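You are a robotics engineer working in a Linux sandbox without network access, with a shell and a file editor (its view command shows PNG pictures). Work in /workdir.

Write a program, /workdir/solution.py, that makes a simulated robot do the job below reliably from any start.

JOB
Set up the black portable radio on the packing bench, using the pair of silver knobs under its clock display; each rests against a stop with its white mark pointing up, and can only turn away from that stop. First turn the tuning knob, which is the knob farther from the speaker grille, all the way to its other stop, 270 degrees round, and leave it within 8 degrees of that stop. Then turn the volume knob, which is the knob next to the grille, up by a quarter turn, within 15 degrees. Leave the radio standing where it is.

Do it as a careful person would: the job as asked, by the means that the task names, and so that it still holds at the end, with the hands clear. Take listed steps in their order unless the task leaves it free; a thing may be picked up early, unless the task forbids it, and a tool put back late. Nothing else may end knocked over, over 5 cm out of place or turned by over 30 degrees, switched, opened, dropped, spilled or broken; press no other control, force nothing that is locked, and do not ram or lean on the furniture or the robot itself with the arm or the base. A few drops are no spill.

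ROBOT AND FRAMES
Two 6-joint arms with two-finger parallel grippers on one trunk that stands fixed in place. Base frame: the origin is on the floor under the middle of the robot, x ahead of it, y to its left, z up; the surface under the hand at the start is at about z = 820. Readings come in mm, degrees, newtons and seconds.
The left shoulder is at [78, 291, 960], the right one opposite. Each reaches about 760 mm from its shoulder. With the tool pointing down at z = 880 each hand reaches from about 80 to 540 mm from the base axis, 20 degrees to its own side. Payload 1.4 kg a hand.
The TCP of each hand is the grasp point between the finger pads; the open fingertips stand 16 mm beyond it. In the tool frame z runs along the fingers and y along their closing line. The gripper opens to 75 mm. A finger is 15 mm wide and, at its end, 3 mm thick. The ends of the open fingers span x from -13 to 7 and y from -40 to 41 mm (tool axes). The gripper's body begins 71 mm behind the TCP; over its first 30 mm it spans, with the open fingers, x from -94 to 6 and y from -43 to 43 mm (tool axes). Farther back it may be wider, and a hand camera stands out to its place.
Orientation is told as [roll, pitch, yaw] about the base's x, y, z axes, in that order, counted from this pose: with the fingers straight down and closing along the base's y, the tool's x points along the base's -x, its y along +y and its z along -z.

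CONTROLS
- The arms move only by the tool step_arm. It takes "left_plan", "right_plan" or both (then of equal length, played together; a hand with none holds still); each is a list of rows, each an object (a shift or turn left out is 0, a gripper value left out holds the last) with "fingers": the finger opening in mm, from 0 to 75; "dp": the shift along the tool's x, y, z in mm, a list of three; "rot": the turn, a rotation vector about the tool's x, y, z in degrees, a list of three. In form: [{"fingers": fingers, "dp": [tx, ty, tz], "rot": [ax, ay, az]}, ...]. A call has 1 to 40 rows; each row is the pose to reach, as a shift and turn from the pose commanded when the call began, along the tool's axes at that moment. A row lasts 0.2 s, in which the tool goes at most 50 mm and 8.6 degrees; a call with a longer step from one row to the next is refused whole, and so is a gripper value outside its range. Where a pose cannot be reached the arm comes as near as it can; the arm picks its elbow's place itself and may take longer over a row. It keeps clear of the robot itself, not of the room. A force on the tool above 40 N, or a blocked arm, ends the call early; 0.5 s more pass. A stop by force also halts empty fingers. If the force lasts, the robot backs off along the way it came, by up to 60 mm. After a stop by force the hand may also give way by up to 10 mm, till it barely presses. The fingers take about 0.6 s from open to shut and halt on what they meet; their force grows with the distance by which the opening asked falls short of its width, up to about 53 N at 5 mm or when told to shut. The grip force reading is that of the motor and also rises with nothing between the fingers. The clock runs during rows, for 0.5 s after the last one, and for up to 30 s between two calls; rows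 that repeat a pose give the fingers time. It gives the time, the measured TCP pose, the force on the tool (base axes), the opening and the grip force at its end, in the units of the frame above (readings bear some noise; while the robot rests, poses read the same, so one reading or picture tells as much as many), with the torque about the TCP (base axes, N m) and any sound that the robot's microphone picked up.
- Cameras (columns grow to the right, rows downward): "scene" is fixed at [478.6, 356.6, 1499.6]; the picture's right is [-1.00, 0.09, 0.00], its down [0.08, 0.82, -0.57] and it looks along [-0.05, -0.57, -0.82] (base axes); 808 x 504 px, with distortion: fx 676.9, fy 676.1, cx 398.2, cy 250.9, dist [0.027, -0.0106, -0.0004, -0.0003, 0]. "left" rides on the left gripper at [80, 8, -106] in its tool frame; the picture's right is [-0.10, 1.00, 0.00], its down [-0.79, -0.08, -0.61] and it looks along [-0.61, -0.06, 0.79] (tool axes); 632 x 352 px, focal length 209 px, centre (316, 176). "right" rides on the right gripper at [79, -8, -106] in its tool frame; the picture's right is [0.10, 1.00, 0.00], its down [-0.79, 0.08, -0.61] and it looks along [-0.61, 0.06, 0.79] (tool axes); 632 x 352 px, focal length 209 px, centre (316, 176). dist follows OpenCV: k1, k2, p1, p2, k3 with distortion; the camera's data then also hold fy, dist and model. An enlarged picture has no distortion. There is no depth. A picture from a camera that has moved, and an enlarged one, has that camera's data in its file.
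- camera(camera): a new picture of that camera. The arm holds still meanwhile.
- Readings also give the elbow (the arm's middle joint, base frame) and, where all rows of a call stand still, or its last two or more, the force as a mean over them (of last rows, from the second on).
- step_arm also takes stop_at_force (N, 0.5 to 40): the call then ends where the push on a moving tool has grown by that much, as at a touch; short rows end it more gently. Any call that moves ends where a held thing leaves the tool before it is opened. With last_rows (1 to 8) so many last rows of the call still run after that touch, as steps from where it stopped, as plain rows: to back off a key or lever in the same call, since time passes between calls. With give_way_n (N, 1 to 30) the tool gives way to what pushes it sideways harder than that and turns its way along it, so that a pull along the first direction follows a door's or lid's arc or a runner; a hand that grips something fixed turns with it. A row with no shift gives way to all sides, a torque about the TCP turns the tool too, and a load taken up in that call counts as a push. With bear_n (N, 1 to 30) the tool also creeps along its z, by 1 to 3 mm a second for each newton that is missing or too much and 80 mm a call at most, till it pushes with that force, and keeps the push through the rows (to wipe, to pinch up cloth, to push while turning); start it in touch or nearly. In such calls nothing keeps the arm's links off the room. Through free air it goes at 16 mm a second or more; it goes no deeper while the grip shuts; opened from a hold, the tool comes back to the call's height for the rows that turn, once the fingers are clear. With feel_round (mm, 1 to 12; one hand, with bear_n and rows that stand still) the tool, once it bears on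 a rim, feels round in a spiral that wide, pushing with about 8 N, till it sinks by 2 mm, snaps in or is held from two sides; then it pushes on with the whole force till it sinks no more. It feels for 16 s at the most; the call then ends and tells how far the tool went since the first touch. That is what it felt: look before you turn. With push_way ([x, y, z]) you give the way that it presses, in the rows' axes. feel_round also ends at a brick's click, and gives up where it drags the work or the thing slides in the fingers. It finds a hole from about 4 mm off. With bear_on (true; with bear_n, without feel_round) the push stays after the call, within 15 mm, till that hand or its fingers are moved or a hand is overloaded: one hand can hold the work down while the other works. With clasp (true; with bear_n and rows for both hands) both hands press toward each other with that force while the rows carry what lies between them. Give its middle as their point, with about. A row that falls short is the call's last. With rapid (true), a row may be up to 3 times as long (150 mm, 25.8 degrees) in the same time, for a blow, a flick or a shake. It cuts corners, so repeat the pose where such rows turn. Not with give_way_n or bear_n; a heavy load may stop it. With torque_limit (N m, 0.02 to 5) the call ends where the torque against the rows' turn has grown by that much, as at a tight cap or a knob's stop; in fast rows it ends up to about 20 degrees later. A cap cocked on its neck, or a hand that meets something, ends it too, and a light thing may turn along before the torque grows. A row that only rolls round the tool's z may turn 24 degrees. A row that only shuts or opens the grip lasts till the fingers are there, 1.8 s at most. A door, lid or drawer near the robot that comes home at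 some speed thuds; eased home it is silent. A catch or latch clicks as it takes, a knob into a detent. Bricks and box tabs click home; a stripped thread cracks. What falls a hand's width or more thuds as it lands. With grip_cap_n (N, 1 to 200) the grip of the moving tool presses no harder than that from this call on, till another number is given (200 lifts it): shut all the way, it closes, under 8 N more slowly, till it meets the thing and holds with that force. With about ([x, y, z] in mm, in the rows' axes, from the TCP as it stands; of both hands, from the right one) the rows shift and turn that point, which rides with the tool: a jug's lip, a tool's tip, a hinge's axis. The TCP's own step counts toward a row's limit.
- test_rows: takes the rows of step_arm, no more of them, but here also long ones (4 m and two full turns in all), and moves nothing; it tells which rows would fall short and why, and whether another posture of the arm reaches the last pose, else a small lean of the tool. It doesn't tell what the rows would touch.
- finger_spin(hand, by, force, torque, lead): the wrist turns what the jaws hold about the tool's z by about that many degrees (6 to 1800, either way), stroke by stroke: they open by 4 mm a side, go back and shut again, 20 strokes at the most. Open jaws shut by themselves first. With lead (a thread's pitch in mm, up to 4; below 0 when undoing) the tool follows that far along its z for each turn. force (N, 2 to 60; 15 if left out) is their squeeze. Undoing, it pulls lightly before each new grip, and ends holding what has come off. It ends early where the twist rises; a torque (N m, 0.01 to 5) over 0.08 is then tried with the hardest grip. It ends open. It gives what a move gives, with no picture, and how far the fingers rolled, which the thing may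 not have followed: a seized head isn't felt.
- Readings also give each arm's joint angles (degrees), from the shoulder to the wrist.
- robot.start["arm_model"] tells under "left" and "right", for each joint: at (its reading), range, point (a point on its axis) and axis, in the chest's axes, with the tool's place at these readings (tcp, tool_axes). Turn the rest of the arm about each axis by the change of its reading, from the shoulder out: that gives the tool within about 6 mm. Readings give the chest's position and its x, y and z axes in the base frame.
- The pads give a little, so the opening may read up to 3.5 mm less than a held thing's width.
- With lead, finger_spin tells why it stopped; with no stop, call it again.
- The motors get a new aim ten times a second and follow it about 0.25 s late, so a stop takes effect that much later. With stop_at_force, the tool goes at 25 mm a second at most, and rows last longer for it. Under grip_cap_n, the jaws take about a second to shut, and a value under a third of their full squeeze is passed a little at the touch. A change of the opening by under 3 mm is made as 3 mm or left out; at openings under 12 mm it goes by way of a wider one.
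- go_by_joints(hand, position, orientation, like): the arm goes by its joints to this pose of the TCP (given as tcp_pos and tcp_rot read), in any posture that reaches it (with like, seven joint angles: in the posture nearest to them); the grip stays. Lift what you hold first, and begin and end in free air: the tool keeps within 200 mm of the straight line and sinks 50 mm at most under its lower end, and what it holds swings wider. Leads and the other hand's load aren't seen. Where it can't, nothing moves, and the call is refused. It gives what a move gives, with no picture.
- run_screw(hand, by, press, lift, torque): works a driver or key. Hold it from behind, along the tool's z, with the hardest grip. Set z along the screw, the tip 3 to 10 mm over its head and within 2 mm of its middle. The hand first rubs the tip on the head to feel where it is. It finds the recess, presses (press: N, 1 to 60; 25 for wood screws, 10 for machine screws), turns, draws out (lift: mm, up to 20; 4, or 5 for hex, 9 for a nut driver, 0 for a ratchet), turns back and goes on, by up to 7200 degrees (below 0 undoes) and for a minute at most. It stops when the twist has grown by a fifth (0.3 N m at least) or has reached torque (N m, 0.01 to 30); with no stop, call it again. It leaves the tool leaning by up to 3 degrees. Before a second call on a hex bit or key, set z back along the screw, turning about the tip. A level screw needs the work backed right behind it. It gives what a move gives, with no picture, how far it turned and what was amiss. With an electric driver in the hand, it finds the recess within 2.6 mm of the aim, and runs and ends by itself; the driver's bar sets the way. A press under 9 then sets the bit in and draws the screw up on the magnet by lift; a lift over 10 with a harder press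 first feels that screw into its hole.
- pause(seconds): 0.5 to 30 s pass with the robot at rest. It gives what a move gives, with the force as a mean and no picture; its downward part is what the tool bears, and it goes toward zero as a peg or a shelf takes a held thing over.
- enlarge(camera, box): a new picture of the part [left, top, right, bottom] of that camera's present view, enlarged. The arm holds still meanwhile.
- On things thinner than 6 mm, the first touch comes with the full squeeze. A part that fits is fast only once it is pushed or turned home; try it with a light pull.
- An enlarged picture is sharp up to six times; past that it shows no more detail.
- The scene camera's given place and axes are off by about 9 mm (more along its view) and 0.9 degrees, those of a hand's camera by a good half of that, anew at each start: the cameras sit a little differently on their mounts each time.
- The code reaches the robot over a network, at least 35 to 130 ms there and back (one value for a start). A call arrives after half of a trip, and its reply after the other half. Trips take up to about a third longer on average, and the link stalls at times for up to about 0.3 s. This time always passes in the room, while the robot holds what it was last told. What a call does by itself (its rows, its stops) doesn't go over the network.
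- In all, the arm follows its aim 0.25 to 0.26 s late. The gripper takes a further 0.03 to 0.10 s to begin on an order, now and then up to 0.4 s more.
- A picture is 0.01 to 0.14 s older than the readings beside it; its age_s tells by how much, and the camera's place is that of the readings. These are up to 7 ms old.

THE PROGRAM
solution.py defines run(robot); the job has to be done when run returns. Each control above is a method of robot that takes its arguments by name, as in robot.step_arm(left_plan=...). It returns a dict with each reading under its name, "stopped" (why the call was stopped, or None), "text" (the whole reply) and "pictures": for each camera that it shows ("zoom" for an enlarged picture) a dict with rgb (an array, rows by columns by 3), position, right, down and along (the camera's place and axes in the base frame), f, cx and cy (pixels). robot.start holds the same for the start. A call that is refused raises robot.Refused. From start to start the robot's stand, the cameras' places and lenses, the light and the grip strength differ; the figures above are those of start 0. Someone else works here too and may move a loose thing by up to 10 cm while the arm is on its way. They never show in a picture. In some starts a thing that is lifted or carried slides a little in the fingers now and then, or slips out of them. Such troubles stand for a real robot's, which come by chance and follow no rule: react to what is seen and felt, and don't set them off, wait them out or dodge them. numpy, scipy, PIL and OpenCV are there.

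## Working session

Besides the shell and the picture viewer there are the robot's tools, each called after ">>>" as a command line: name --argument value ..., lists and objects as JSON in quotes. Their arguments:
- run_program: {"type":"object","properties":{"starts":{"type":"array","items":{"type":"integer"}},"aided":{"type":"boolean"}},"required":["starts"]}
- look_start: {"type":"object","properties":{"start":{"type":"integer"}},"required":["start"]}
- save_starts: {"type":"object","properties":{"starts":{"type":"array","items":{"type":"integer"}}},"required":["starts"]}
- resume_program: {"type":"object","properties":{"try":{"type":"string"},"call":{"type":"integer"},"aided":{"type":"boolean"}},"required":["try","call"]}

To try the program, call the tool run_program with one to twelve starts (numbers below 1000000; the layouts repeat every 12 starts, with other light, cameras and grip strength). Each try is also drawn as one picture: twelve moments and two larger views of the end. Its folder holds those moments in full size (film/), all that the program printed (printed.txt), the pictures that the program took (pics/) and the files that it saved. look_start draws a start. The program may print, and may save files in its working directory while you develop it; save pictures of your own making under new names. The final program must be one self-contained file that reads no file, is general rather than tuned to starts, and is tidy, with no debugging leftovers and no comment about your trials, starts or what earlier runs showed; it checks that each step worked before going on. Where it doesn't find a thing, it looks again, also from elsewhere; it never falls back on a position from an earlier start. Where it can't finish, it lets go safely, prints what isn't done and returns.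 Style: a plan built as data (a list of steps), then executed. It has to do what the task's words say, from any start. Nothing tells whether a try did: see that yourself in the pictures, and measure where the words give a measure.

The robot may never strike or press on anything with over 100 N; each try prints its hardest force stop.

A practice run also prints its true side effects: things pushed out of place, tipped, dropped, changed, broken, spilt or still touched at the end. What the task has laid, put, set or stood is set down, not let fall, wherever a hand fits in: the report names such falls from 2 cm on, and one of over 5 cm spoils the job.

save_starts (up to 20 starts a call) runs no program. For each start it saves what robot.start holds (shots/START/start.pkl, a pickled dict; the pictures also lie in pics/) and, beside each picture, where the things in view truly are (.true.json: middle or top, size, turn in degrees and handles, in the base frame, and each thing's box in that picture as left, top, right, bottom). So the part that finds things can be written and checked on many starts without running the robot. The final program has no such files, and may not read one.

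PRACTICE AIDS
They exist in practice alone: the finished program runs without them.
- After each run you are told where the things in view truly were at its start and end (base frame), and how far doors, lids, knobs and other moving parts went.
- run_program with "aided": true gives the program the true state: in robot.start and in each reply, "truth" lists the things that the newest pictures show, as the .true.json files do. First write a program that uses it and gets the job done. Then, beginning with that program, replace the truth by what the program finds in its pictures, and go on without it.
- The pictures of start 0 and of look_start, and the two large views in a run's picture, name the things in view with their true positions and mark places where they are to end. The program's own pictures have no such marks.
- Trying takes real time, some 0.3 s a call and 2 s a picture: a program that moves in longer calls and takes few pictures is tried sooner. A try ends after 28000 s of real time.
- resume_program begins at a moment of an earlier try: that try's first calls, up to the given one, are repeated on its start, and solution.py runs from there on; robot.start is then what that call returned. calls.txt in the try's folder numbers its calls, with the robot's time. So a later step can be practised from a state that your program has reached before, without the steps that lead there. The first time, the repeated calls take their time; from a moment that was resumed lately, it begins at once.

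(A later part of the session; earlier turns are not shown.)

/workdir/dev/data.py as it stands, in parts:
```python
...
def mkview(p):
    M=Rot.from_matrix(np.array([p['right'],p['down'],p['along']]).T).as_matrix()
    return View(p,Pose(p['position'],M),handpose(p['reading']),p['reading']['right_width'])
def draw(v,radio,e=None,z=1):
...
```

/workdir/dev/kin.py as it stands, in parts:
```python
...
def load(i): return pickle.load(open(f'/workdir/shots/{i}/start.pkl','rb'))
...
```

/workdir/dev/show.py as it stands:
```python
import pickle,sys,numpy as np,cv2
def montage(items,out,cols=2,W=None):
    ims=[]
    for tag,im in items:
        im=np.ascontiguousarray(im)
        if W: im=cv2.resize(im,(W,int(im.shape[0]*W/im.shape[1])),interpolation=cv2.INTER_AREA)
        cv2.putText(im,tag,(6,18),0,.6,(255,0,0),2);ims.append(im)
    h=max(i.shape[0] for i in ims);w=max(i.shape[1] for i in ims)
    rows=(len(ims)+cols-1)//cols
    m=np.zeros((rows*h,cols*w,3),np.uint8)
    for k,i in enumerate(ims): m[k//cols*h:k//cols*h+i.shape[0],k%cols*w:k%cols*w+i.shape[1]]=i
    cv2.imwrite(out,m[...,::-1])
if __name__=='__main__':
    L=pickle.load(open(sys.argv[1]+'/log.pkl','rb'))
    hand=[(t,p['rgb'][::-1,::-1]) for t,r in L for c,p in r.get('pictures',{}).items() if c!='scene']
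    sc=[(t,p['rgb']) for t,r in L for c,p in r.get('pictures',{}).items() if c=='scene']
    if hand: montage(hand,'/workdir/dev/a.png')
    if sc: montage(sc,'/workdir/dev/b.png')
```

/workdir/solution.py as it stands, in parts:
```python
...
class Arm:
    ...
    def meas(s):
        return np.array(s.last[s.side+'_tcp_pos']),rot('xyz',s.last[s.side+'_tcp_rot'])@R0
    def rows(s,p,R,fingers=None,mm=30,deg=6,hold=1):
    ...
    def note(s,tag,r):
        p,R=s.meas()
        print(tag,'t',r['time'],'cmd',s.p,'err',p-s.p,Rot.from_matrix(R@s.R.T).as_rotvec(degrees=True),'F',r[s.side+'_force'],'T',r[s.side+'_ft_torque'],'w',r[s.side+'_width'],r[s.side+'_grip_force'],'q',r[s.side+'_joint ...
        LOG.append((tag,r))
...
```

View /workdir/dev/a.png

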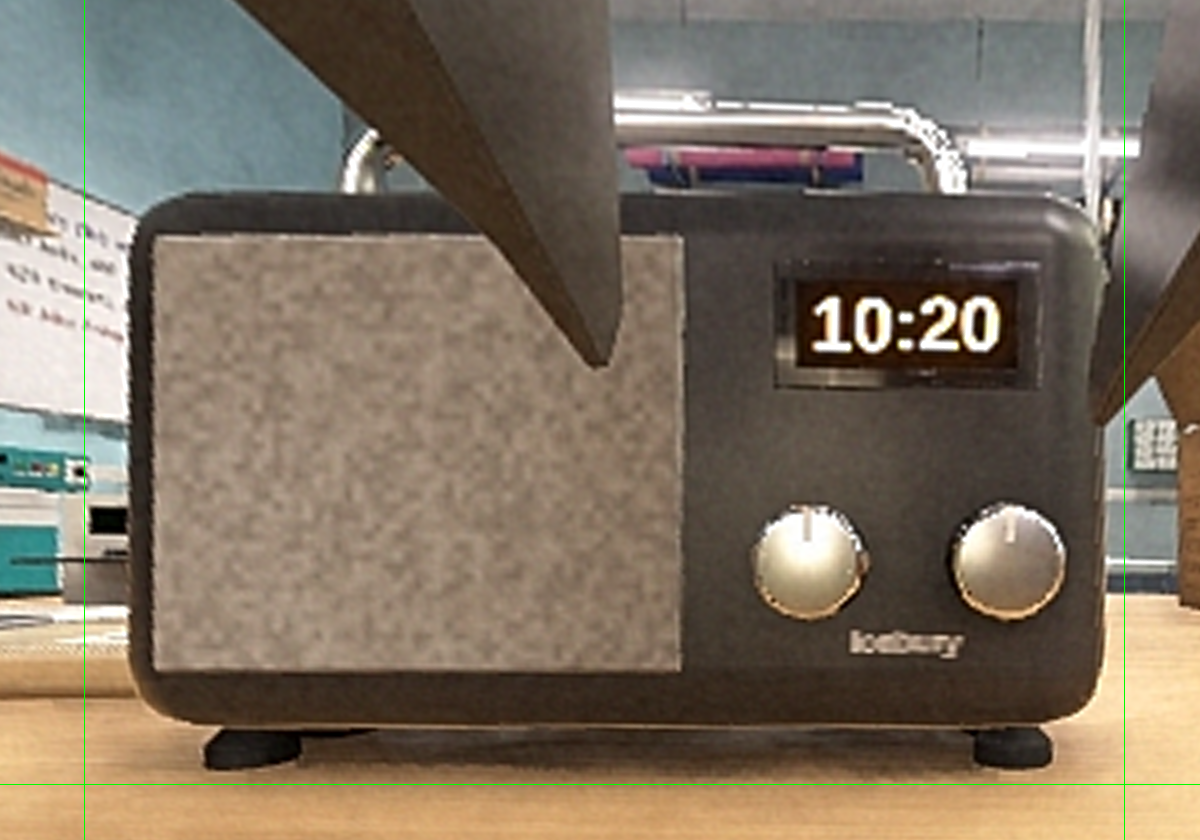

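```bash
cd /workdir; cat > dev/main.py <<'E'
"""Set the radio's tuning and volume knobs.

The hand camera finds the radio's front and steers the fingertips onto a knob. The knobs sit low over the bench, so
the hand leans down on them and swings round the knob's axis, stroke by stroke, until the white mark stands right.

Lengths are in mm and angles in degrees. The radio's frame has its origin on the case behind the tuning knob, x into
the case, y toward the grille and z up, so a positive roll about x is clockwise as seen from the front.
"""
import cv2
import numpy as np
from scipy.ndimage import gaussian_filter1d, map_coordinates
from scipy.optimize import least_squares
from scipy.spatial.transform import Rotation

# The radio's front. Rectangles are (y from, y to, z from, z to).
KNOB_Y = {"volume": 46.8, "tuning": 0.0}
KNOB_RADIUS, KNOB_LENGTH, KNOB_RIM = 13.15, 16.0, 14.5
KNOB_HEIGHT = 56.0
GRILLE = (79.0, 211.0, -27.5, 81.4)
CLOCK = (0.0, 47.0, 52.0, 66.0)

# The hand, in its tool frame. A finger's y is counted outward from its pad.
TOOL_DOWN = np.diag([-1.0, 1.0, -1.0])
FINGERTIP = (6.0, 1.0, 16.0)
LEADING_CORNER = np.array([-2.0, 0.0, 16.0])
FINGER_HULL = [(7.5, -1, 17), (7.5, 3.5, 17), (-3, -1, 17), (-45, -1, -25), (7.5, 26, -42), (7.5, -1, -60), (-90, -1, -60)]
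PALM_HULL = [(x, y, z) for x in (10, -94) for y in (-70, 70) for z in (-52, -100)]

# How a knob is worked. A gap is the room between the fingertips and the case.
LEAN = 30.0
GRIP_GAP, CLEAR_GAP, FAR_GAP = 4.0, 28.0, 70.0
WIDE_OPEN, AROUND_KNOB = 75.0, 44.0
SQUEEZE = 15.0
SWING = 40.0
TWIST_LIMIT = 0.3

# Where the TCP stands to search (y counted toward the hand's own side), and how far the hand is yawed there.
SEARCH_POSES = [((255, 20, 990), 0), ((255, 110, 990), 0), ((255, -40, 990), -20), ((245, 60, 960), 20)]
PARKED = (290, 330, 1010)


class Trouble(Exception):
    """A step could not be done."""


class RadioLost(Trouble):
    """The radio is not where it was last seen."""


# ---------------------------------------------------------------- geometry

def turn(axes, degrees):
    return Rotation.from_euler(axes, degrees, degrees=True).as_matrix()


def leaning(lean, yaw=0.0):
    """Tool axes with the fingers pointing ahead and `lean` below the level."""
    return turn("yz", [lean - 90, yaw]) @ TOOL_DOWN


class Pose:
    def __init__(self, at=(0, 0, 0), axes=np.eye(3)):
        self.at, self.axes = np.array(at, float), np.array(axes, float)

    @staticmethod
    def of(change):
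        """The pose given by a shift and a rotation vector, six numbers in all."""
        return Pose(change[:3], Rotation.from_rotvec(change[3:], degrees=True).as_matrix())

    def change_to(self, other):
        spin = Rotation.from_matrix(self.axes.T @ other.axes).as_rotvec(degrees=True)
        return np.concatenate([self.local(other.at), spin])

    def apply(self, points):
        return np.asarray(points, float) @ self.axes.T + self.at

    def local(self, points):
        return (np.asarray(points, float) - self.at) @ self.axes

    def __mul__(self, other):
        return Pose(self.apply(other.at), self.axes @ other.axes)


def knob_frame(radio, knob):
    return radio * Pose([0, KNOB_Y[knob], 0])


def hand_at_knob(frame, roll, gap):
    """The tool pose whose fingertips flank the knob's axis, rolled round it and `gap` short of the case."""
    return frame * Pose(axes=turn("x", roll)) * Pose([-gap, 0, -3], leaning(LEAN)) * Pose(-LEADING_CORNER)


# ---------------------------------------------------------------- seeing

class View:
    """A hand camera's picture, with the pixels that the gripper hides masked out."""

    def __init__(self, picture, camera, hand, opening):
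        self.rgb = picture["rgb"].astype(np.float32)
        self.grey = self.rgb.mean(axis=2)
        self.focal = picture["f"]
        self.centre = np.array([picture["cx"], picture["cy"]]) - 0.5
        self.camera, self.hand, self.opening = camera, hand, opening
        self.clear = np.zeros(self.grey.shape, np.uint8)
        self.clear[3:-3, 3:-3] = 1
        fingers = [[(x, side * (opening / 2 + y), z) for x, y, z in FINGER_HULL] for side in (-1, 1)]
        for part in fingers + [PALM_HULL]:
            cv2.fillConvexPoly(self.clear, cv2.convexHull(self.project(hand.apply(part)).astype(np.int32)), 0)

    def project(self, points):
        seen = self.camera.local(points)
        return seen[..., :2] / np.maximum(seen[..., 2:], 1.0) * self.focal + self.centre

    def sample(self, pixels, image=None, order=1):
        return map_coordinates(self.grey if image is None else image, [pixels[..., 1], pixels[..., 0]], order=order)

    def shows(self, pixels):
        return self.sample(pixels, self.clear, order=0) > 0


def front_template(step):
    """Points on the radio's front in rows and columns, and how light the front is at each."""
    y, z = np.meshgrid(np.arange(220, -24, -step), np.arange(90, -37, -step))
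    shade = np.zeros(y.shape, np.float32)
    for (y0, y1, z0, z1), lightness in ((GRILLE, 0.8), (CLOCK, 1.0)):
        shade[(y > y0) & (y < y1) & (z > z0) & (z < z1)] = lightness
    for knob_y in KNOB_Y.values():
        shade[np.hypot(y - knob_y, z) < KNOB_RADIUS] = 1.2
    return np.stack([0 * y, y, z], axis=-1), cv2.GaussianBlur(shade, (0, 0), 1.0)


def radio_candidates(view, count=5, step=3.0):
    """The poses at which the template matches best, out of a sweep over distance, yaw and roll."""
    points, template = front_template(step)
    shade = np.log(cv2.GaussianBlur(view.grey, (0, 0), 0.8) + 10)
    y, z = np.meshgrid(np.arange(450, -350, -step), np.arange(1030, 780, -step))
    sheet = np.stack([0 * y, y, z - view.camera.at[2]], axis=-1)
    found = []
    for yaw in range(-30, 31, 10):
        for roll in (-7, -3.5, 0, 3.5, 7):
            frame = Pose(view.camera.at, turn("xz", [roll, yaw]))
            for distance in np.geomspace(150, 520, 32):
                pixels = view.project(frame.apply(sheet + [distance, 0, 0])).astype(np.float32)
                flat = cv2.remap(shade, pixels, None, cv2.INTER_LINEAR, borderMode=cv2.BORDER_REPLICATE)
                _, score, _, (col, row) = cv2.minMaxLoc(cv2.matchTemplate(flat, template, cv2.TM_CCOEFF_NORMED))
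                found.append((score, frame * Pose(sheet[row, col] + [distance, 0, 0] - points[0, 0])))
    found.sort(key=lambda item: -item[0])
    return [pose for _, pose in found[:count]]


def outline(eye):
    """Points on the knobs' rims and the grille's border, their outward normals, and the part each belongs to."""
    edges = []
    for knob, knob_y in KNOB_Y.items():
        for angle in np.radians(np.arange(0, 360, 7.5)):
            out = np.array([0, np.cos(angle), np.sin(angle)])
            point = np.array([-KNOB_RIM, knob_y, 0]) + KNOB_RADIUS * out
            if (eye - point) @ out < 0.08 * np.linalg.norm(eye - point):
                edges.append((point, out, knob))
    y0, y1, z0, z1 = GRILLE
    for share in np.linspace(0.06, 0.94, 24):
        y, z = y0 + share * (y1 - y0), z0 + share * (z1 - z0)
        for point, out in (((y0, z), (-1, 0)), ((y1, z), (1, 0)), ((y, z0), (0, -1)), ((y, z1), (0, 1))):
            edges.append(((-1, *point), (0, *out), "grille"))
    return [np.array(column) for column in zip(*edges)]


class Edges:
    """For each outline point in sight, the pixel within `reach` mm where the picture steps from light to dark."""

    def __init__(self, view, radio, reach):
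        points, normals, parts = outline(radio.local(view.camera.at))
        pitch = 0.1 if reach < 3 else 0.25
        steps = np.arange(-reach - 2, reach + 2.01, pitch)
        spread = np.where(parts == "grille", 1.0, 0.25)[:, None, None] * np.linspace(-2, 2, 5)[:, None]
        lines = points[:, None] + np.cross([1, 0, 0], normals)[:, None] * spread
        pixels = view.project(radio.apply(lines[:, :, None] + normals[:, None, None] * steps[:, None]))
        blur = max(0.6 * np.linalg.norm(radio.at - view.camera.at) / view.focal, reach / 8) / pitch
        profile = view.sample(pixels).mean(axis=1)
        drop = -gaussian_filter1d(profile, blur, order=1) * blur
        beyond = np.minimum(np.arange(len(steps)) + int(3 * blur), len(steps) - 1)
        clear = view.shows(pixels[:, 2])
        usable = clear & clear[:, beyond] & (np.abs(steps) <= reach)
        merit = np.where(usable, drop / (gaussian_filter1d(profile, blur)[:, beyond] + 8), 0)
        each, best = np.arange(len(points)), merit.argmax(axis=1)
        in_sight = usable[:, len(steps) // 2]
        good = in_sight & (merit[each, best] > 0.04) & usable[each, best - 1] & usable[each, best + 1]
        tangent = (pixels[each, 4, best] - pixels[each, 0, best])[good]
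        self.view, self.points, self.parts, self.sought = view, points[good], parts[good], parts[in_sight]
        self.pixels = pixels[each, 2, best][good]
        self.across = tangent[:, ::-1] * [1, -1] / np.linalg.norm(tangent, axis=1, keepdims=True).clip(1e-6)

    def misses(self, radio):
        return ((self.view.project(radio.apply(self.points)) - self.pixels) * self.across).sum(axis=1)


def fit_radio(views, guess, reaches, firmness):
    """Move the outline onto the edges in the pictures. `firmness` holds the pose's turn to that of the guess."""
    change = np.zeros(6)
    prior = np.array([0.02] * 3 + [firmness] * 3)
    for reach in reaches:
        edges = [Edges(view, guess * Pose.of(change), reach) for view in views]
        scale = max(0.5, reach / 4)

        def cost(trial):
            misses = np.concatenate([found.misses(guess * Pose.of(trial)) for found in edges])
            return np.concatenate([np.sign(misses) * scale * np.sqrt(np.log1p((misses / scale) ** 2)), trial * prior])

        change = least_squares(cost, change, diff_step=None).x
    return guess * Pose.of(change)


def edge_share(view, radio, part):
    """How much of a part's outline is found where the pose puts it, or 0 where too little of it is in sight."""
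    found = Edges(view, radio, 1.5)
    millimetres = np.abs(found.misses(radio)) * np.linalg.norm(radio.at - view.camera.at) / view.focal
    sought = np.sum(found.sought == part)
    return np.sum((found.parts == part) & (millimetres < 0.9)) / sought if sought >= 16 else 0.0


def likeness(view, radio):
    """The correlation of the template with the part of the front that is in sight."""
    points, template = front_template(2.0)
    points[template > 1.05, 0] = -KNOB_RIM
    pixels = view.project(radio.apply(points))
    seen = view.shows(pixels)
    if seen.sum() < 200 or np.ptp(template[seen]) == 0:
        return 0.0
    return np.corrcoef(template[seen], np.log(view.sample(pixels)[seen] + 10))[0, 1]


def read_mark(view, frame):
    """The white mark's angle, clockwise from up, or None where it does not stand out from the metal."""
    angles = np.arange(0, 360, 0.5)
    sine, cosine = np.sin(np.radians(angles))[:, None, None], np.cos(np.radians(angles))[:, None, None]
    along, aside = np.linspace(6.0, 10.8, 13)[:, None], np.array([-2.1, -1.7, -0.5, 0.0, 0.5, 1.7, 2.1])
    y, z = -along * sine - aside * cosine, along * cosine - aside * sine
    pixels = view.project(frame.apply(np.stack([np.full(y.shape, -KNOB_LENGTH), y, z], axis=-1)))
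    smooth = cv2.GaussianBlur(view.rgb, (0, 0), 0.2 * view.focal / np.linalg.norm(frame.at - view.camera.at))
    colour = np.stack([view.sample(pixels, smooth[..., channel]) for channel in range(3)], axis=-1)
    left, middle, right = colour[:, :, :2].mean(2), colour[:, :, 2:5].mean(2), colour[:, :, 5:].mean(2)
    stripe = np.sqrt(np.maximum(((middle - left) * (middle - right)).sum(axis=-1), 0))
    score = np.where(view.shows(pixels).all(axis=(1, 2)), stripe.mean(axis=1), 0)
    off = (angles - angles[score.argmax()] + 180) % 360 - 180
    if score.max() < 2.5 * score[np.abs(off) > 25].max() + 1:
        return None
    weight = np.maximum(score - 0.5 * score.max(), 0) * (np.abs(off) <= 25)
    return (angles[score.argmax()] + np.average(off, weights=weight)) % 360


def find_fingertip(view, side, step=0.1):
    """The pixel of one fingertip, seen dark against the bench, or None."""
    x, y = np.meshgrid(np.arange(18, -24, -step), np.arange(-16, 16, step), indexing="ij")
    sheet = np.stack([x + FINGERTIP[0], y + side * (view.opening / 2 + FINGERTIP[1]), 0 * x + FINGERTIP[2]], axis=-1)
    pixels = view.project(view.hand.apply(sheet))
    red = view.sample(pixels, cv2.GaussianBlur(view.rgb[..., 0], (0, 0), 0.8))
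    finger, bench = np.percentile(red, 3), np.median(red[:int(6 / step)])
    count, labels, boxes, _ = cv2.connectedComponentsWithStats((red < (finger + bench) / 2).astype(np.uint8))
    if count < 2 or bench < 1.5 * finger:
        return None
    shape = labels == 1 + boxes[1:, cv2.CC_STAT_AREA].argmax()
    end = np.flatnonzero(shape.any(axis=1))[0]
    widths = shape.sum(axis=1)[end:] * step
    if end == 0 or len(widths) < 8 / step or not 2.5 < widths[int(5 / step)] < 9:
        return None
    column = np.nonzero(shape[end:end + int(1 / step)])[1].mean()
    return pixels[end, int(round(column))]


def camera_shift(view):
    """The shift along the tool's axes that puts the camera where both fingertips are seen from, or None."""
    pixels = [find_fingertip(view, side) for side in (-1, 1)]
    if any(pixel is None for pixel in pixels):
        return None
    tips = np.array([(FINGERTIP[0], side * (view.opening / 2 + FINGERTIP[1]), FINGERTIP[2]) for side in (-1, 1)])
    fit = least_squares(lambda shift: (view.project(view.hand.apply(tips - shift)) - pixels).ravel(), np.zeros(3))
    plausible = np.linalg.norm(fit.x) < 18 and np.abs(fit.fun).max() < 0.01 * view.focal
    return fit.x if plausible else None


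# ---------------------------------------------------------------- moving

class Hand:
    """One arm with its camera. Moves are reckoned from the measured pose, so repeating one takes out the sag."""

    def __init__(self, robot, side):
        self.robot, self.side = robot, side
        self.outward = 1 if side == "left" else -1
        self.reading = robot.start
        self.camera_shift = np.zeros(3)
        self.calibrated = False

    @property
    def pose(self):
        axes = turn("xyz", self.reading[self.side + "_tcp_rot"]) @ TOOL_DOWN
        return Pose(self.reading[self.side + "_tcp_pos"], axes)

    @property
    def opening(self):
        return self.reading[self.side + "_width"]

    def play(self, changes, fingers=None, **options):
        """Run rows given as changes from the present pose; returns why they were stopped, or None."""
        rows = [{"dp": change[:3].tolist(), "rot": change[3:].tolist()} for change in changes]
        if fingers is not None:
            rows = [dict(row, fingers=fingers) for row in rows]
        self.reading = self.robot.step_arm(**{self.side + "_plan": rows}, **options)
        return self.reading["stopped"]

    def follow(self, path, fingers=None, **options):
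        return self.play([self.pose.change_to(pose) for pose in path + path[-1:]], fingers, **options)

    def move(self, goal, fingers=None, mm=30.0, degrees=6.0):
        """Go straight to a pose through free air."""
        change = self.pose.change_to(goal)
        count = int(min(38, max(np.linalg.norm(change[:3]) / mm, np.linalg.norm(change[3:]) / degrees))) + 1
        self.travel([self.pose * Pose.of(change * (row + 1) / count) for row in range(count)], fingers)

    def travel(self, path, fingers=None):
        stopped = self.follow(path, fingers)
        if stopped or np.linalg.norm(self.pose.at - path[-1].at) > 15:
            raise Trouble(f"the {self.side} hand did not get where it was sent ({stopped or 'out of reach'})")

    def set_fingers(self, opening, **options):
        self.play([np.zeros(6)] * 2, opening, **options)

    def look(self, box=None):
        if box is None:
            picture = self.robot.camera(camera=self.side)["pictures"][self.side]
        else:
            picture = self.robot.enlarge(camera=self.side, box=box)["pictures"]["zoom"]
        axes = Rotation.from_matrix(np.array([picture[name] for name in ("right", "down", "along")]).T).as_matrix()
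        camera = Pose(picture["position"] + self.pose.axes @ self.camera_shift, axes)
        return View(picture, camera, self.pose, self.opening)

    def look_closely(self, wide, point, span):
        """An enlarged picture round a point of the wide view, `span` mm high."""
        height, width = wide.grey.shape
        half = min(span / 2 * wide.focal / np.linalg.norm(point - wide.camera.at), height / 2 - 1)
        half = np.array([half * width / height, half])
        middle = np.clip(wide.project(point), half, [width, height] - half)
        return self.look([int(edge) for edge in (*(middle - half), *(middle + half))])


# ---------------------------------------------------------------- the job

class Job:
    def __init__(self, robot):
        self.hands = {side: Hand(robot, side) for side in ("left", "right")}
        self.hand = self.hands["right"]
        self.radio = None
        self.knob, self.roll = None, 0.0
        self.direction = {knob: 1 for knob in KNOB_Y}

    def park(self, hand):
        hand.move(Pose(np.multiply(PARKED, [1, hand.outward, 1]), TOOL_DOWN), WIDE_OPEN)

    def make_room(self):
        self.park(self.hands["left"])
        self.hand.move(Pose([250, -80, 1010], TOOL_DOWN))

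    def find_radio(self):
        for place, yaw in SEARCH_POSES:
            outward = self.hand.outward
            self.hand.move(Pose(np.multiply(place, [1, outward, 1]), leaning(22, yaw * outward)), WIDE_OPEN)
            view = self.hand.look()
            for guess in radio_candidates(view):
                radio = fit_radio([view], guess, (10, 6, 3, 1.5), 0.05)
                if likeness(view, radio) > 0.6 and all(edge_share(view, radio, p) > 0.6 for p in (*KNOB_Y, "grille")):
                    self.radio = radio
                    return
        raise Trouble("the radio was not found")

    def calibrate_camera(self):
        for back, aside, lean in ((135, 20, 78), (135, -60, 72), (120, -130, 65)):
            self.hand.move(self.radio * Pose([-back, aside, 60], leaning(lean)), WIDE_OPEN)
            shift = camera_shift(self.hand.look([226, 112, 406, 212]))
            if shift is not None:
                self.hand.camera_shift += shift
                note("shift", shift)
                return
        raise Trouble("the fingertips were not seen")

    def track(self, knob):
        """Look again and update the radio's pose; returns the enlarged view of the knob."""
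        wide = self.hand.look()
        for offset in ((0, 0), (8, 0), (-8, 0), (0, 8), (0, -8)):
            radio = fit_radio([wide], self.radio * Pose([0, *offset]), (9, 5, 3, 1.5), 1.0)
            if edge_share(wide, radio, knob) > 0.6 and likeness(wide, radio) > 0.5:
                break
        else:
            raise RadioLost("the radio went out of sight")
        close = self.hand.look_closely(wide, knob_frame(radio, knob).apply([-KNOB_RIM, 0, 0]), 48)
        self.radio = fit_radio([wide, close], radio, (2, 1), 2.0)
        note("track", knob, round(self.roll), self.radio.at, Rotation.from_matrix(self.radio.axes).as_euler("xyz", degrees=True),
             np.array([edge_share(wide, radio, knob), edge_share(close, self.radio, knob), likeness(wide, radio)]),
             read_mark(close, knob_frame(self.radio, knob)))
        return close

    def inspect(self, knob):
        """Read a knob's mark from above, where the metal mirrors the bench and the white shows best."""
        self.hand.move(knob_frame(self.radio, knob) * Pose([-105, 0, 62], leaning(48)), WIDE_OPEN)
        close = self.track(knob)
        return read_mark(close, knob_frame(self.radio, knob))

    def swing_to(self, roll, gap):
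        frame = knob_frame(self.radio, self.knob)
        count = int(abs(roll - self.roll) / 6) + 1
        start = hand_at_knob(frame, self.roll, gap)
        self.hand.travel([hand_at_knob(frame, r, gap) for r in np.linspace(self.roll, roll, count + 1)[1:]], AROUND_KNOB)
        self.roll = roll

    def settle(self, gap, within):
        """Steer by sight until the fingertips stand round the knob's axis."""
        for _ in range(6):
            goal = hand_at_knob(knob_frame(self.radio, self.knob), self.roll, gap)
            self.hand.move(goal, AROUND_KNOB, mm=8.0, degrees=3.0)
            self.track(self.knob)
            goal = hand_at_knob(knob_frame(self.radio, self.knob), self.roll, gap)
            miss = goal.at - self.hand.pose.at
            note("  miss", gap, miss)
            if np.linalg.norm(miss) < within:
                return
        raise Trouble("the fingers would not settle at the knob")

    def stroke(self, start, end):
        self.swing_to(start, CLEAR_GAP)
        self.settle(CLEAR_GAP, 4.0)
        self.settle(GRIP_GAP, 1.8)
        self.hand.set_fingers(0, grip_cap_n=SQUEEZE)
        frame = knob_frame(self.radio, self.knob)
        count = int(abs(end - start) / 3) + 1
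        first = hand_at_knob(frame, start, GRIP_GAP)
        changes = [first.change_to(hand_at_knob(frame, r, GRIP_GAP)) for r in np.linspace(start, end, count + 1)[1:]]
        stopped = self.hand.play(changes + changes[-1:], torque_limit=TWIST_LIMIT)
        self.hand.set_fingers(AROUND_KNOB)
        self.roll = end
        self.track(self.knob)
        self.hand.move(hand_at_knob(knob_frame(self.radio, self.knob), self.roll, CLEAR_GAP), mm=8.0)

    def set_knob(self, knob, goal):
        angle = self.inspect(knob)
        self.knob, self.roll = knob, 0.0
        self.hand.move(hand_at_knob(knob_frame(self.radio, knob), 0, FAR_GAP), AROUND_KNOB)
        self.settle(CLEAR_GAP, 5.0)
        count = int(np.ceil(goal / (2 * SWING)))
        for _ in range(count):
            self.stroke(-goal / count / 2, goal / count / 2)
        self.swing_to(0, CLEAR_GAP)
        self.hand.move(hand_at_knob(knob_frame(self.radio, knob), 0, FAR_GAP))
        note("final", knob, self.inspect(knob))


def run(robot):
    job = Job(robot)
    job.make_room()
    job.find_radio()
    job.calibrate_camera()
    job.set_knob("tuning", 285)
    job.set_knob("volume", 90)
E
cat > dev/wrap.py <<'E'


# ---- practice wrapper
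import pickle as _pk, traceback as _tb
np.set_printoptions(precision=1, suppress=True, linewidth=190)
_LOG = []
_TXT = []
def note(*a):
    _TXT.append(" ".join(f"{x:.1f}" if isinstance(x, float) else str(x) for x in a))
class _Spy:
    def __init__(s, robot):
        s._r = robot; s.start = robot.start; s.Refused = robot.Refused
        _LOG.append(("start", {}, robot.start))
    def __getattr__(s, name):
        f = getattr(s._r, name)
        def call(**kw):
            r = f(**kw); _LOG.append((name, kw, r))
            t = {x["name"]: x for x in r.get("truth", []) or []}
            tr = ""
            if "radio" in t:
                tr = f" || {t['radio']['centre']} {t['radio']['yaw']} {t['radio'].get('tilt')} " + " ".join(str(t[k]['now']) for k in ("radio tuning knob", "radio volume knob") if k in t)
            if name == "step_arm":
                h = "left" if "left_plan" in kw else "right"
                opt = {k: v for k, v in kw.items() if not k.endswith("_plan")}
                extra = [l for l in r["text"].split("\n") if not l.startswith(("left_", "right_", "time", "chest")) and "joints allow" not in l]
                note(f"#{len(_LOG)-1} t{r['time']} {h[0]} n{len(kw[h+'_plan'])}", opt or "", "p", r[h+"_tcp_pos"], "F", r[h+"_force"], "T", r[h+"_ft_torque"], "w", r[h+"_width"], r[h+"_grip_force"], r["stopped"] or "", extra or "", tr)
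            elif name == "camera" and tr: note(f"#{len(_LOG)-1} cam", tr)
            return r
        return call
_run = run
def run(robot):
    try:
        _run(_Spy(robot))
    except Exception:
        note(_tb.format_exc()); print(_tb.format_exc()[-600:])
    finally:
        _pk.dump(_LOG, open("log.pkl", "wb")); open("notes.txt", "w").write("\n".join(_TXT) + "\n")
E
cat > dev/t3.py <<'E'
import sys,pickle,numpy as np
sys.path.insert(0,'/workdir/dev')
from main import *
np.set_printoptions(precision=1,suppress=True,linewidth=170)
S=[]
for i in range(20):
    s=pickle.load(open(f'/workdir/shots/{i}/start.pkl','rb'))
    for h in('left','right'):
        p=s['pictures'][h]
        axes=Rotation.from_matrix(np.array([p[n] for n in("right","down","along")]).T).as_matrix()
        v=View(p,Pose(p['position'],axes),Pose(s[h+'_tcp_pos'],turn('xyz',s[h+'_tcp_rot'])@TOOL_DOWN),s[h+'_width'])
        sh=camera_shift(v)
        if sh is not None: S.append(np.r_[sh,v.hand.axes.T@v.camera.axes[:,2]@sh,v.hand.axes.T@v.camera.axes[:,1]@sh])
S=np.array(S);print(len(S),S.mean(0),S.std(0))
E
python3 dev/t3.py; cat dev/main.py dev/wrap.py > solution.py
```

```text
36 [-2.9 -1.4  3.2  4.4  0.4] [4.2 3.5 5.3 6.  3.1]
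```

>>> run_program --starts '[1]' --aided true

```text
start 1: the program ran to its end; ended at 31 s after 38 calls; force stops 0; side effects: radio volume is still touched; picture: runs/004_start1/film.png
truly, at the start (base frame, mm): radio tuning knob middle [401.0, -49.0, 876.0], turned to 0.0 degrees (shut 0.0, open 270.0); radio volume knob middle [401.0, -2.0, 876.0], turned to 0.0 degrees (shut 0.0, open 270.0); radio middle [452.0, 50.0, 916.0], turned -90.0 degrees; tagging gun middle [422.0, -420.0, 835.0], turned -70.0 degrees; tagging gun trigger middle [380.0, -416.0, 835.0], slid to -0.0 (shut 0.0, open 14.0); belt buckle middle [620.0, -70.0, 824.0], turned -55.0 degrees; belt buckle middle [620.0, 50.0, 824.0], turned -69.0 degrees; belt buckle middle [620.0, -10.0, 824.0], turned -62.0 degrees; belt pack middle [620.0, 310.0, 831.0], turned -85.0 degrees; belt buckle middle [680.0, -70.0, 824.0], turned -76.0 degrees; belt buckle middle [680.0, 50.0, 824.0], turned -90.0 degrees; belt buckle middle [680.0, -10.0, 824.0], turned -83.0 degrees
truly, at the end (base frame, mm): radio tuning knob middle [466.0, -56.0, 876.0], turned to 0.0 degrees (shut 0.0, open 270.0); radio volume knob middle [454.0, -11.0, 876.0], turned to 24.3 degrees (shut 0.0, open 270.0); radio middle [491.0, 52.0, 916.0], turned -76.0 degrees; belt buckle middle [620.0, -70.0, 824.0], turned -55.0 degrees; belt buckle middle [620.0, -10.0, 824.0], turned -62.0 degrees; belt buckle middle [620.0, 50.0, 824.0], turned -69.0 degrees; belt buckle middle [680.0, -70.0, 824.0], turned -76.0 degrees; belt buckle middle [680.0, -10.0, 824.0], turned -83.0 degrees; belt buckle middle [680.0, 50.0, 824.0], turned -90.0 degrees; tagging gun middle [422.0, -420.0, 835.0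], turned -70.0 degrees; tagging gun trigger middle [380.0, -416.0, 835.0], slid to -0.0 (shut 0.0, open 14.0); belt pack middle [620.0, 310.0, 831.0], turned -85.0 degrees; belt pack middle [620.0, 490.0, 831.0], turned -94.0 degrees; counting scale tare button middle [855.0, 40.0, 886.0], slid to -0.0 (shut 0.0, open 4.0)
truly, parts that move: radio tuning knob turns from 0 (shut) to 270 (open) degrees: 0 at the start, 0 to 0 on the way, 0 at the end; radio volume knob turns from 0 (shut) to 270 (open) degrees: 0 at the start, 0 to 24.3 on the way, 24.3 at the end; tagging gun trigger slides from 0 (shut) to 14 (open) mm: -0 at the start, -0 to -0 on the way, -0 at the end; counting scale tare button slides from 0 (shut) to 4 (open) mm: -0 at the start, -0 to -0 on the way, -0 at the end
e "solution.py", line 493, in run
    _run(_Spy(robot))
    ~~~~^^^^^^^^^^^^^
  File "solution.py", line 459, in run
    job.set_knob("tuning", 285)
    ~~~~~~~~~~~~^^^^^^^^^^^^^^^
  File "solution.py", line 448, in set_knob
    self.stroke(-goal / count / 2, goal / count / 2)
    ~~~~~~~~~~~^^^^^^^^^^^^^^^^^^^^^^^^^^^^^^^^^^^^^
  File "solution.py", line 429, in stroke
    self.settle(GRIP_GAP, 1.8)
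    ~~~~~~~~~~~^^^^^^^^^^^^^^^
  File "solution.py", line 424, in settle
    raise Trouble("the fingers would not settle at the knob")
<run_path>.Trouble: the fingers would not settle at the knob
```

```bash
cd /workdir; cut -c1-230 runs/004_start1/notes.txt | head -60; cat > dev/pics.py <<'E'
import sys,pickle,numpy as np
sys.path.insert(0,'/workdir/dev')
from show import montage
L=pickle.load(open(sys.argv[1]+'/log.pkl','rb'))
a,b=(int(sys.argv[2]),int(sys.argv[3])) if len(sys.argv)>3 else (1,999)
it=[(f'{i}',p['rgb'][::-1,::-1] if c!='scene' else p['rgb']) for i,(n,kw,r) in enumerate(L) if a<=i<=b for c,p in (r.get('pictures') or {}).items()]
montage(it[:24],'/workdir/dev/a.png',4,W=420)
E
python3 dev/pics.py runs/004_start1 1 30
```

```text
#1 t2.2 l n8  p [290.7, 332.1, 1008.0] F [1.9, 0.0, -1.1] T [0.05, -0.04, 0.03] w 75.0 0.1    || [452.0, 50.0, 916.0] -90.0 0 0.0 0.0
#2 t3.6 r n4  p [249.1, -81.2, 1006.6] F [0.2, 0.2, -0.5] T [0.05, 0.05, -0.03] w 75.0 0.0    || [452.0, 50.0, 916.0] -90.0 0 0.0 0.0
#3 t6.7 r n13  p [255.7, -17.6, 996.1] F [-0.7, 2.2, 2.0] T [-0.02, 0.09, 0.04] w 75.0 0.1    || [452.0, 50.0, 916.0] -90.0 0 0.0 0.0
#4 cam  || [452.0, 50.0, 916.0] -90.0 0 0.0 0.0
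#5 t11.0 r n11  p [276.8, -30.0, 941.2] F [-1.0, 0.0, 0.4] T [-0.02, -0.03, -0.07] w 75.0 0.0    || [452.0, 50.0, 916.0] -90.0 0 0.0 0.0
shift [0.8 0.7 0.8]
#7 t12.9 r n6  p [309.4, -46.9, 941.5] F [2.3, 5.9, 1.8] T [0.02, 0.07, 0.01] w 75.0 0.0    || [452.0, 50.0, 916.0] -90.0 0 0.0 0.0
#8 cam  || [452.0, 50.0, 916.0] -90.0 0 0.0 0.0
track tuning 0 [414.3 -51.  877.7] [ 0.3 -0.1 -1.8] [0.9 1.  0.8] 359.6
#10 t14.8 r n5  p [331.2, -47.1, 885.0] F [-0.1, 0.2, 1.9] T [0.03, 0.07, 0.01] w 44.0 0.1    || [452.0, 50.0, 916.0] -90.0 0 0.0 0.0
#11 t16.8 r n7  p [367.6, -55.8, 878.6] F [-2.2, -2.9, 1.2] T [-0.02, 0.01, -0.06] w 44.0 0.1    || [452.0, 50.0, 916.0] -90.0 0 0.0 0.0
#12 cam  || [452.0, 50.0, 916.0] -90.0 0 0.0 0.0
track tuning 0 [415.  -50.1 877.3] [ 1.1 -0.4 -2. ] [1.  1.  0.8] 359.6
  miss 28.0 [4.5 7.1 1.7]
#14 t18.2 r n3  p [373.0, -47.1, 881.4] F [-1.6, -2.0, -0.5] T [-0.06, -0.02, -0.03] w 44.0 0.0    || [452.0, 50.0, 916.0] -90.0 0 0.0 0.0
#15 cam  || [452.0, 50.0, 916.0] -90.0 0 0.0 0.0
track tuning 0 [414.2 -49.5 877.1] [ 1.2 -0.3 -1.9] [1.  1.  0.8] None
  miss 28.0 [-1.6 -1.  -1.2]
#17 t20.4 r n7  p [372.7, -44.6, 879.4] F [-0.4, -3.6, 0.3] T [0.07, 0.02, 0.04] w 44.0 0.1    || [452.0, 50.0, 916.0] -90.0 0 0.0 0.0
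#18 t21.4 r n2  p [372.5, -45.2, 881.3] F [0.0, 1.1, 0.6] T [0.03, -0.04, -0.06] w 44.0 0.0    || [452.0, 50.0, 916.0] -90.0 0 0.0 0.0
#19 cam  || [452.0, 50.0, 916.0] -90.0 0 0.0 0.0
track tuning -36 [412.4 -47.3 880. ] [ 1.  -0.3 -2. ] [0.9 1.  0.8] None
  miss 28.0 [-2.8  1.2  1.1]
#21 t23.2 r n4  p [385.4, -46.7, 882.4] F [-4.9, -3.2, 1.0] T [0.04, -0.11, 0.05] w 44.0 0.0    || [452.0, 50.0, 916.0] -90.0 0 0.0 0.2
#22 cam  || [452.0, 50.0, 916.0] -90.0 0 0.0 0.2
track tuning -36 [414.9 -48.6 879.5] [ 0.9 -0.4 -2.1] [1.  0.6 0.8] 359.0
  miss 4.0 [10.7  0.6 -0.3]
#24 t24.7 r n3  p [389.5, -47.2, 881.9] F [-8.3, -4.4, 3.3] T [0.05, -0.08, 0.16] w 43.8 0.0    || [455.0, 50.0, 916.0] -89.0 0 0.0 1.7
#25 cam  || [455.0, 50.0, 916.0] -89.0 0 0.0 1.7
track tuning -36 [419.3 -49.4 879.2] [ 0.9 -0.4 -2.2] [1.  0.6 0.8] 359.3
  miss 4.0 [11.   0.4 -0.1]
#27 t26.1 r n3  p [400.6, -49.9, 879.8] F [-7.7, -4.3, 1.8] T [-0.07, -0.04, 0.11] w 44.0 0.0    || [463.0, 51.0, 916.0] -86.0 0 0.0 7.9
#28 cam  || [463.0, 51.0, 916.0] -86.0 0 0.0 7.9
track tuning -36 [432.1 -51.5 879.2] [ 0.6 -0.4 -2.2] [1.  0.7 0.8] 0.5
  miss 4.0 [12.7  1.   1.9]
#30 t27.6 r n3  p [411.2, -51.6, 877.0] F [-7.4, -6.0, 0.6] T [-0.13, 0.0, 0.11] w 44.0 0.1    || [470.0, 51.0, 916.0] -84.0 0 0.0 22.0
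#31 cam  || [470.0, 51.0, 916.0] -84.0 0 0.0 22.0
track tuning -36 [443.3 -53.1 879.1] [ 0.4 -0.5 -2.3] [1.  0.8 0.8] 2.0
  miss 4.0 [13.3  1.1  4.6]
#33 t29.1 r n3  p [425.8, -53.8, 879.3] F [-5.6, -2.6, 0.6] T [-0.08, 0.04, 0.14] w 44.0 0.0    || [481.0, 52.0, 916.0] -80.0 0 0.0 22.4
#34 cam  || [481.0, 52.0, 916.0] -80.0 0 0.0 22.4
track tuning -36 [461.1 -55.9 879.5] [-0.1 -0.5 -2.3] [1.  0.8 0.7] 4.7
  miss 4.0 [16.5  0.6  2.7]
#36 t30.7 r n4  p [441.0, -55.1, 881.3] F [-5.4, -4.0, -0.8] T [-0.11, 0.0, -0.01] w 44.0 0.1    || [491.0, 52.0, 916.0] -76.0 0 0.0 24.3
#37 cam  || [491.0, 52.0, 916.0] -76.0 0 0.0 24.3
track tuning -36 [479.9 -57.9 879.3] [-0.5 -0.6 -2.3] [1.  0.9 0.7] 4.1
  miss 4.0 [20.1 -0.1  0.4]
Traceback (most recent call last):
  File "solution.py", line 493, in run
    _run(_Spy(robot))
    ~~~~^^^^^^^^^^^^^
  File "solution.py", line 459, in run
    job.set_knob("tuning", 285)
    ~~~~~~~~~~~~^^^^^^^^^^^^^^^
  File "solution.py", line 448, in set_knob
    self.stroke(-goal / count / 2, goal / count / 2)
    ~~~~~~~~~~~^^^^^^^^^^^^^^^^^^^^^^^^^^^^^^^^^^^^^
  File "solution.py", line 429, in stroke
    self.settle(GRIP_GAP, 1.8)
    ~~~~~~~~~~~^^^^^^^^^^^^^^^
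```

View /workdir/dev/a.png

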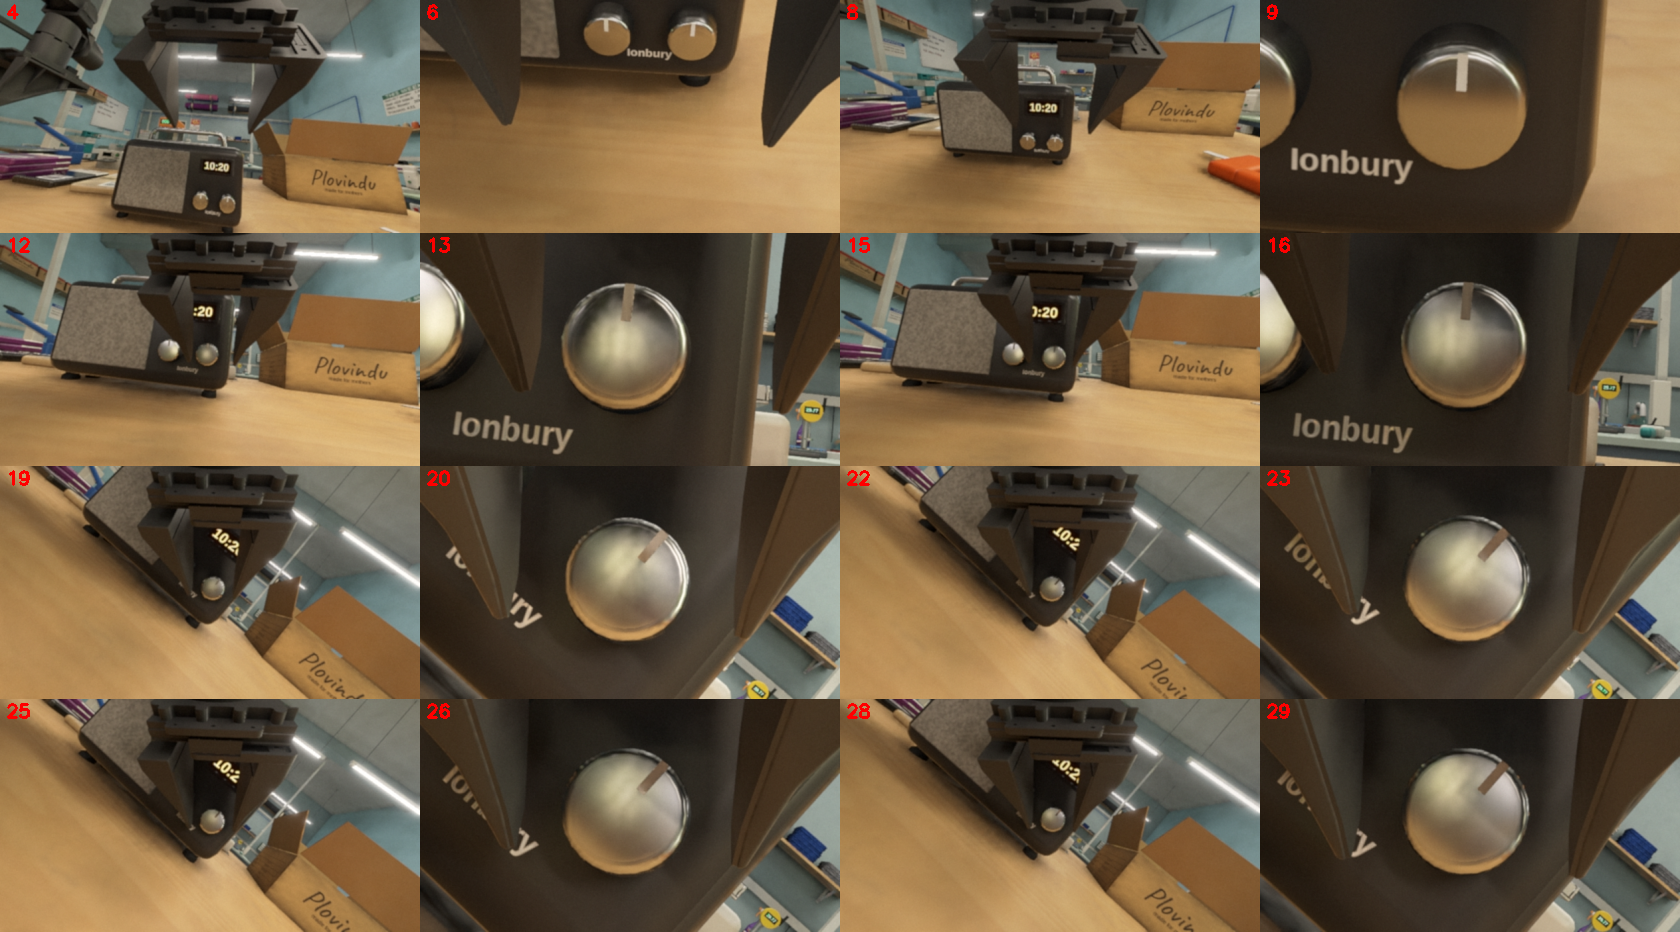

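```bash
cd /workdir; cat > dev/e3.py <<'E'

def run(robot):
    job = Job(robot)
    job.make_room(); job.find_radio(); job.calibrate_camera()
    h=job.hand
    for w in (75,45,15):
        h.set_fingers(w); h.set_fingers(w); h.look([226,112,406,212])
    job.inspect("tuning"); job.knob,job.roll="tuning",15.
    h.move(hand_at_knob(knob_frame(job.radio,"tuning"),15,FAR_GAP),40)
    job.settle(CLEAR_GAP,2.5); job.settle(10,2.0)
    for i in range(9):
        d=h.pose.axes.T@job.radio.axes[:,0]*2.0
        h.play([np.r_[d,0,0,0]]*2,40)
        job.track("tuning")
        note("GAP",knob_frame(job.radio,"tuning").local(h.pose.apply(LEADING_CORNER)))
E
cat dev/main.py dev/e3.py dev/wrap.py > solution.py
```

```text
(no output)
```

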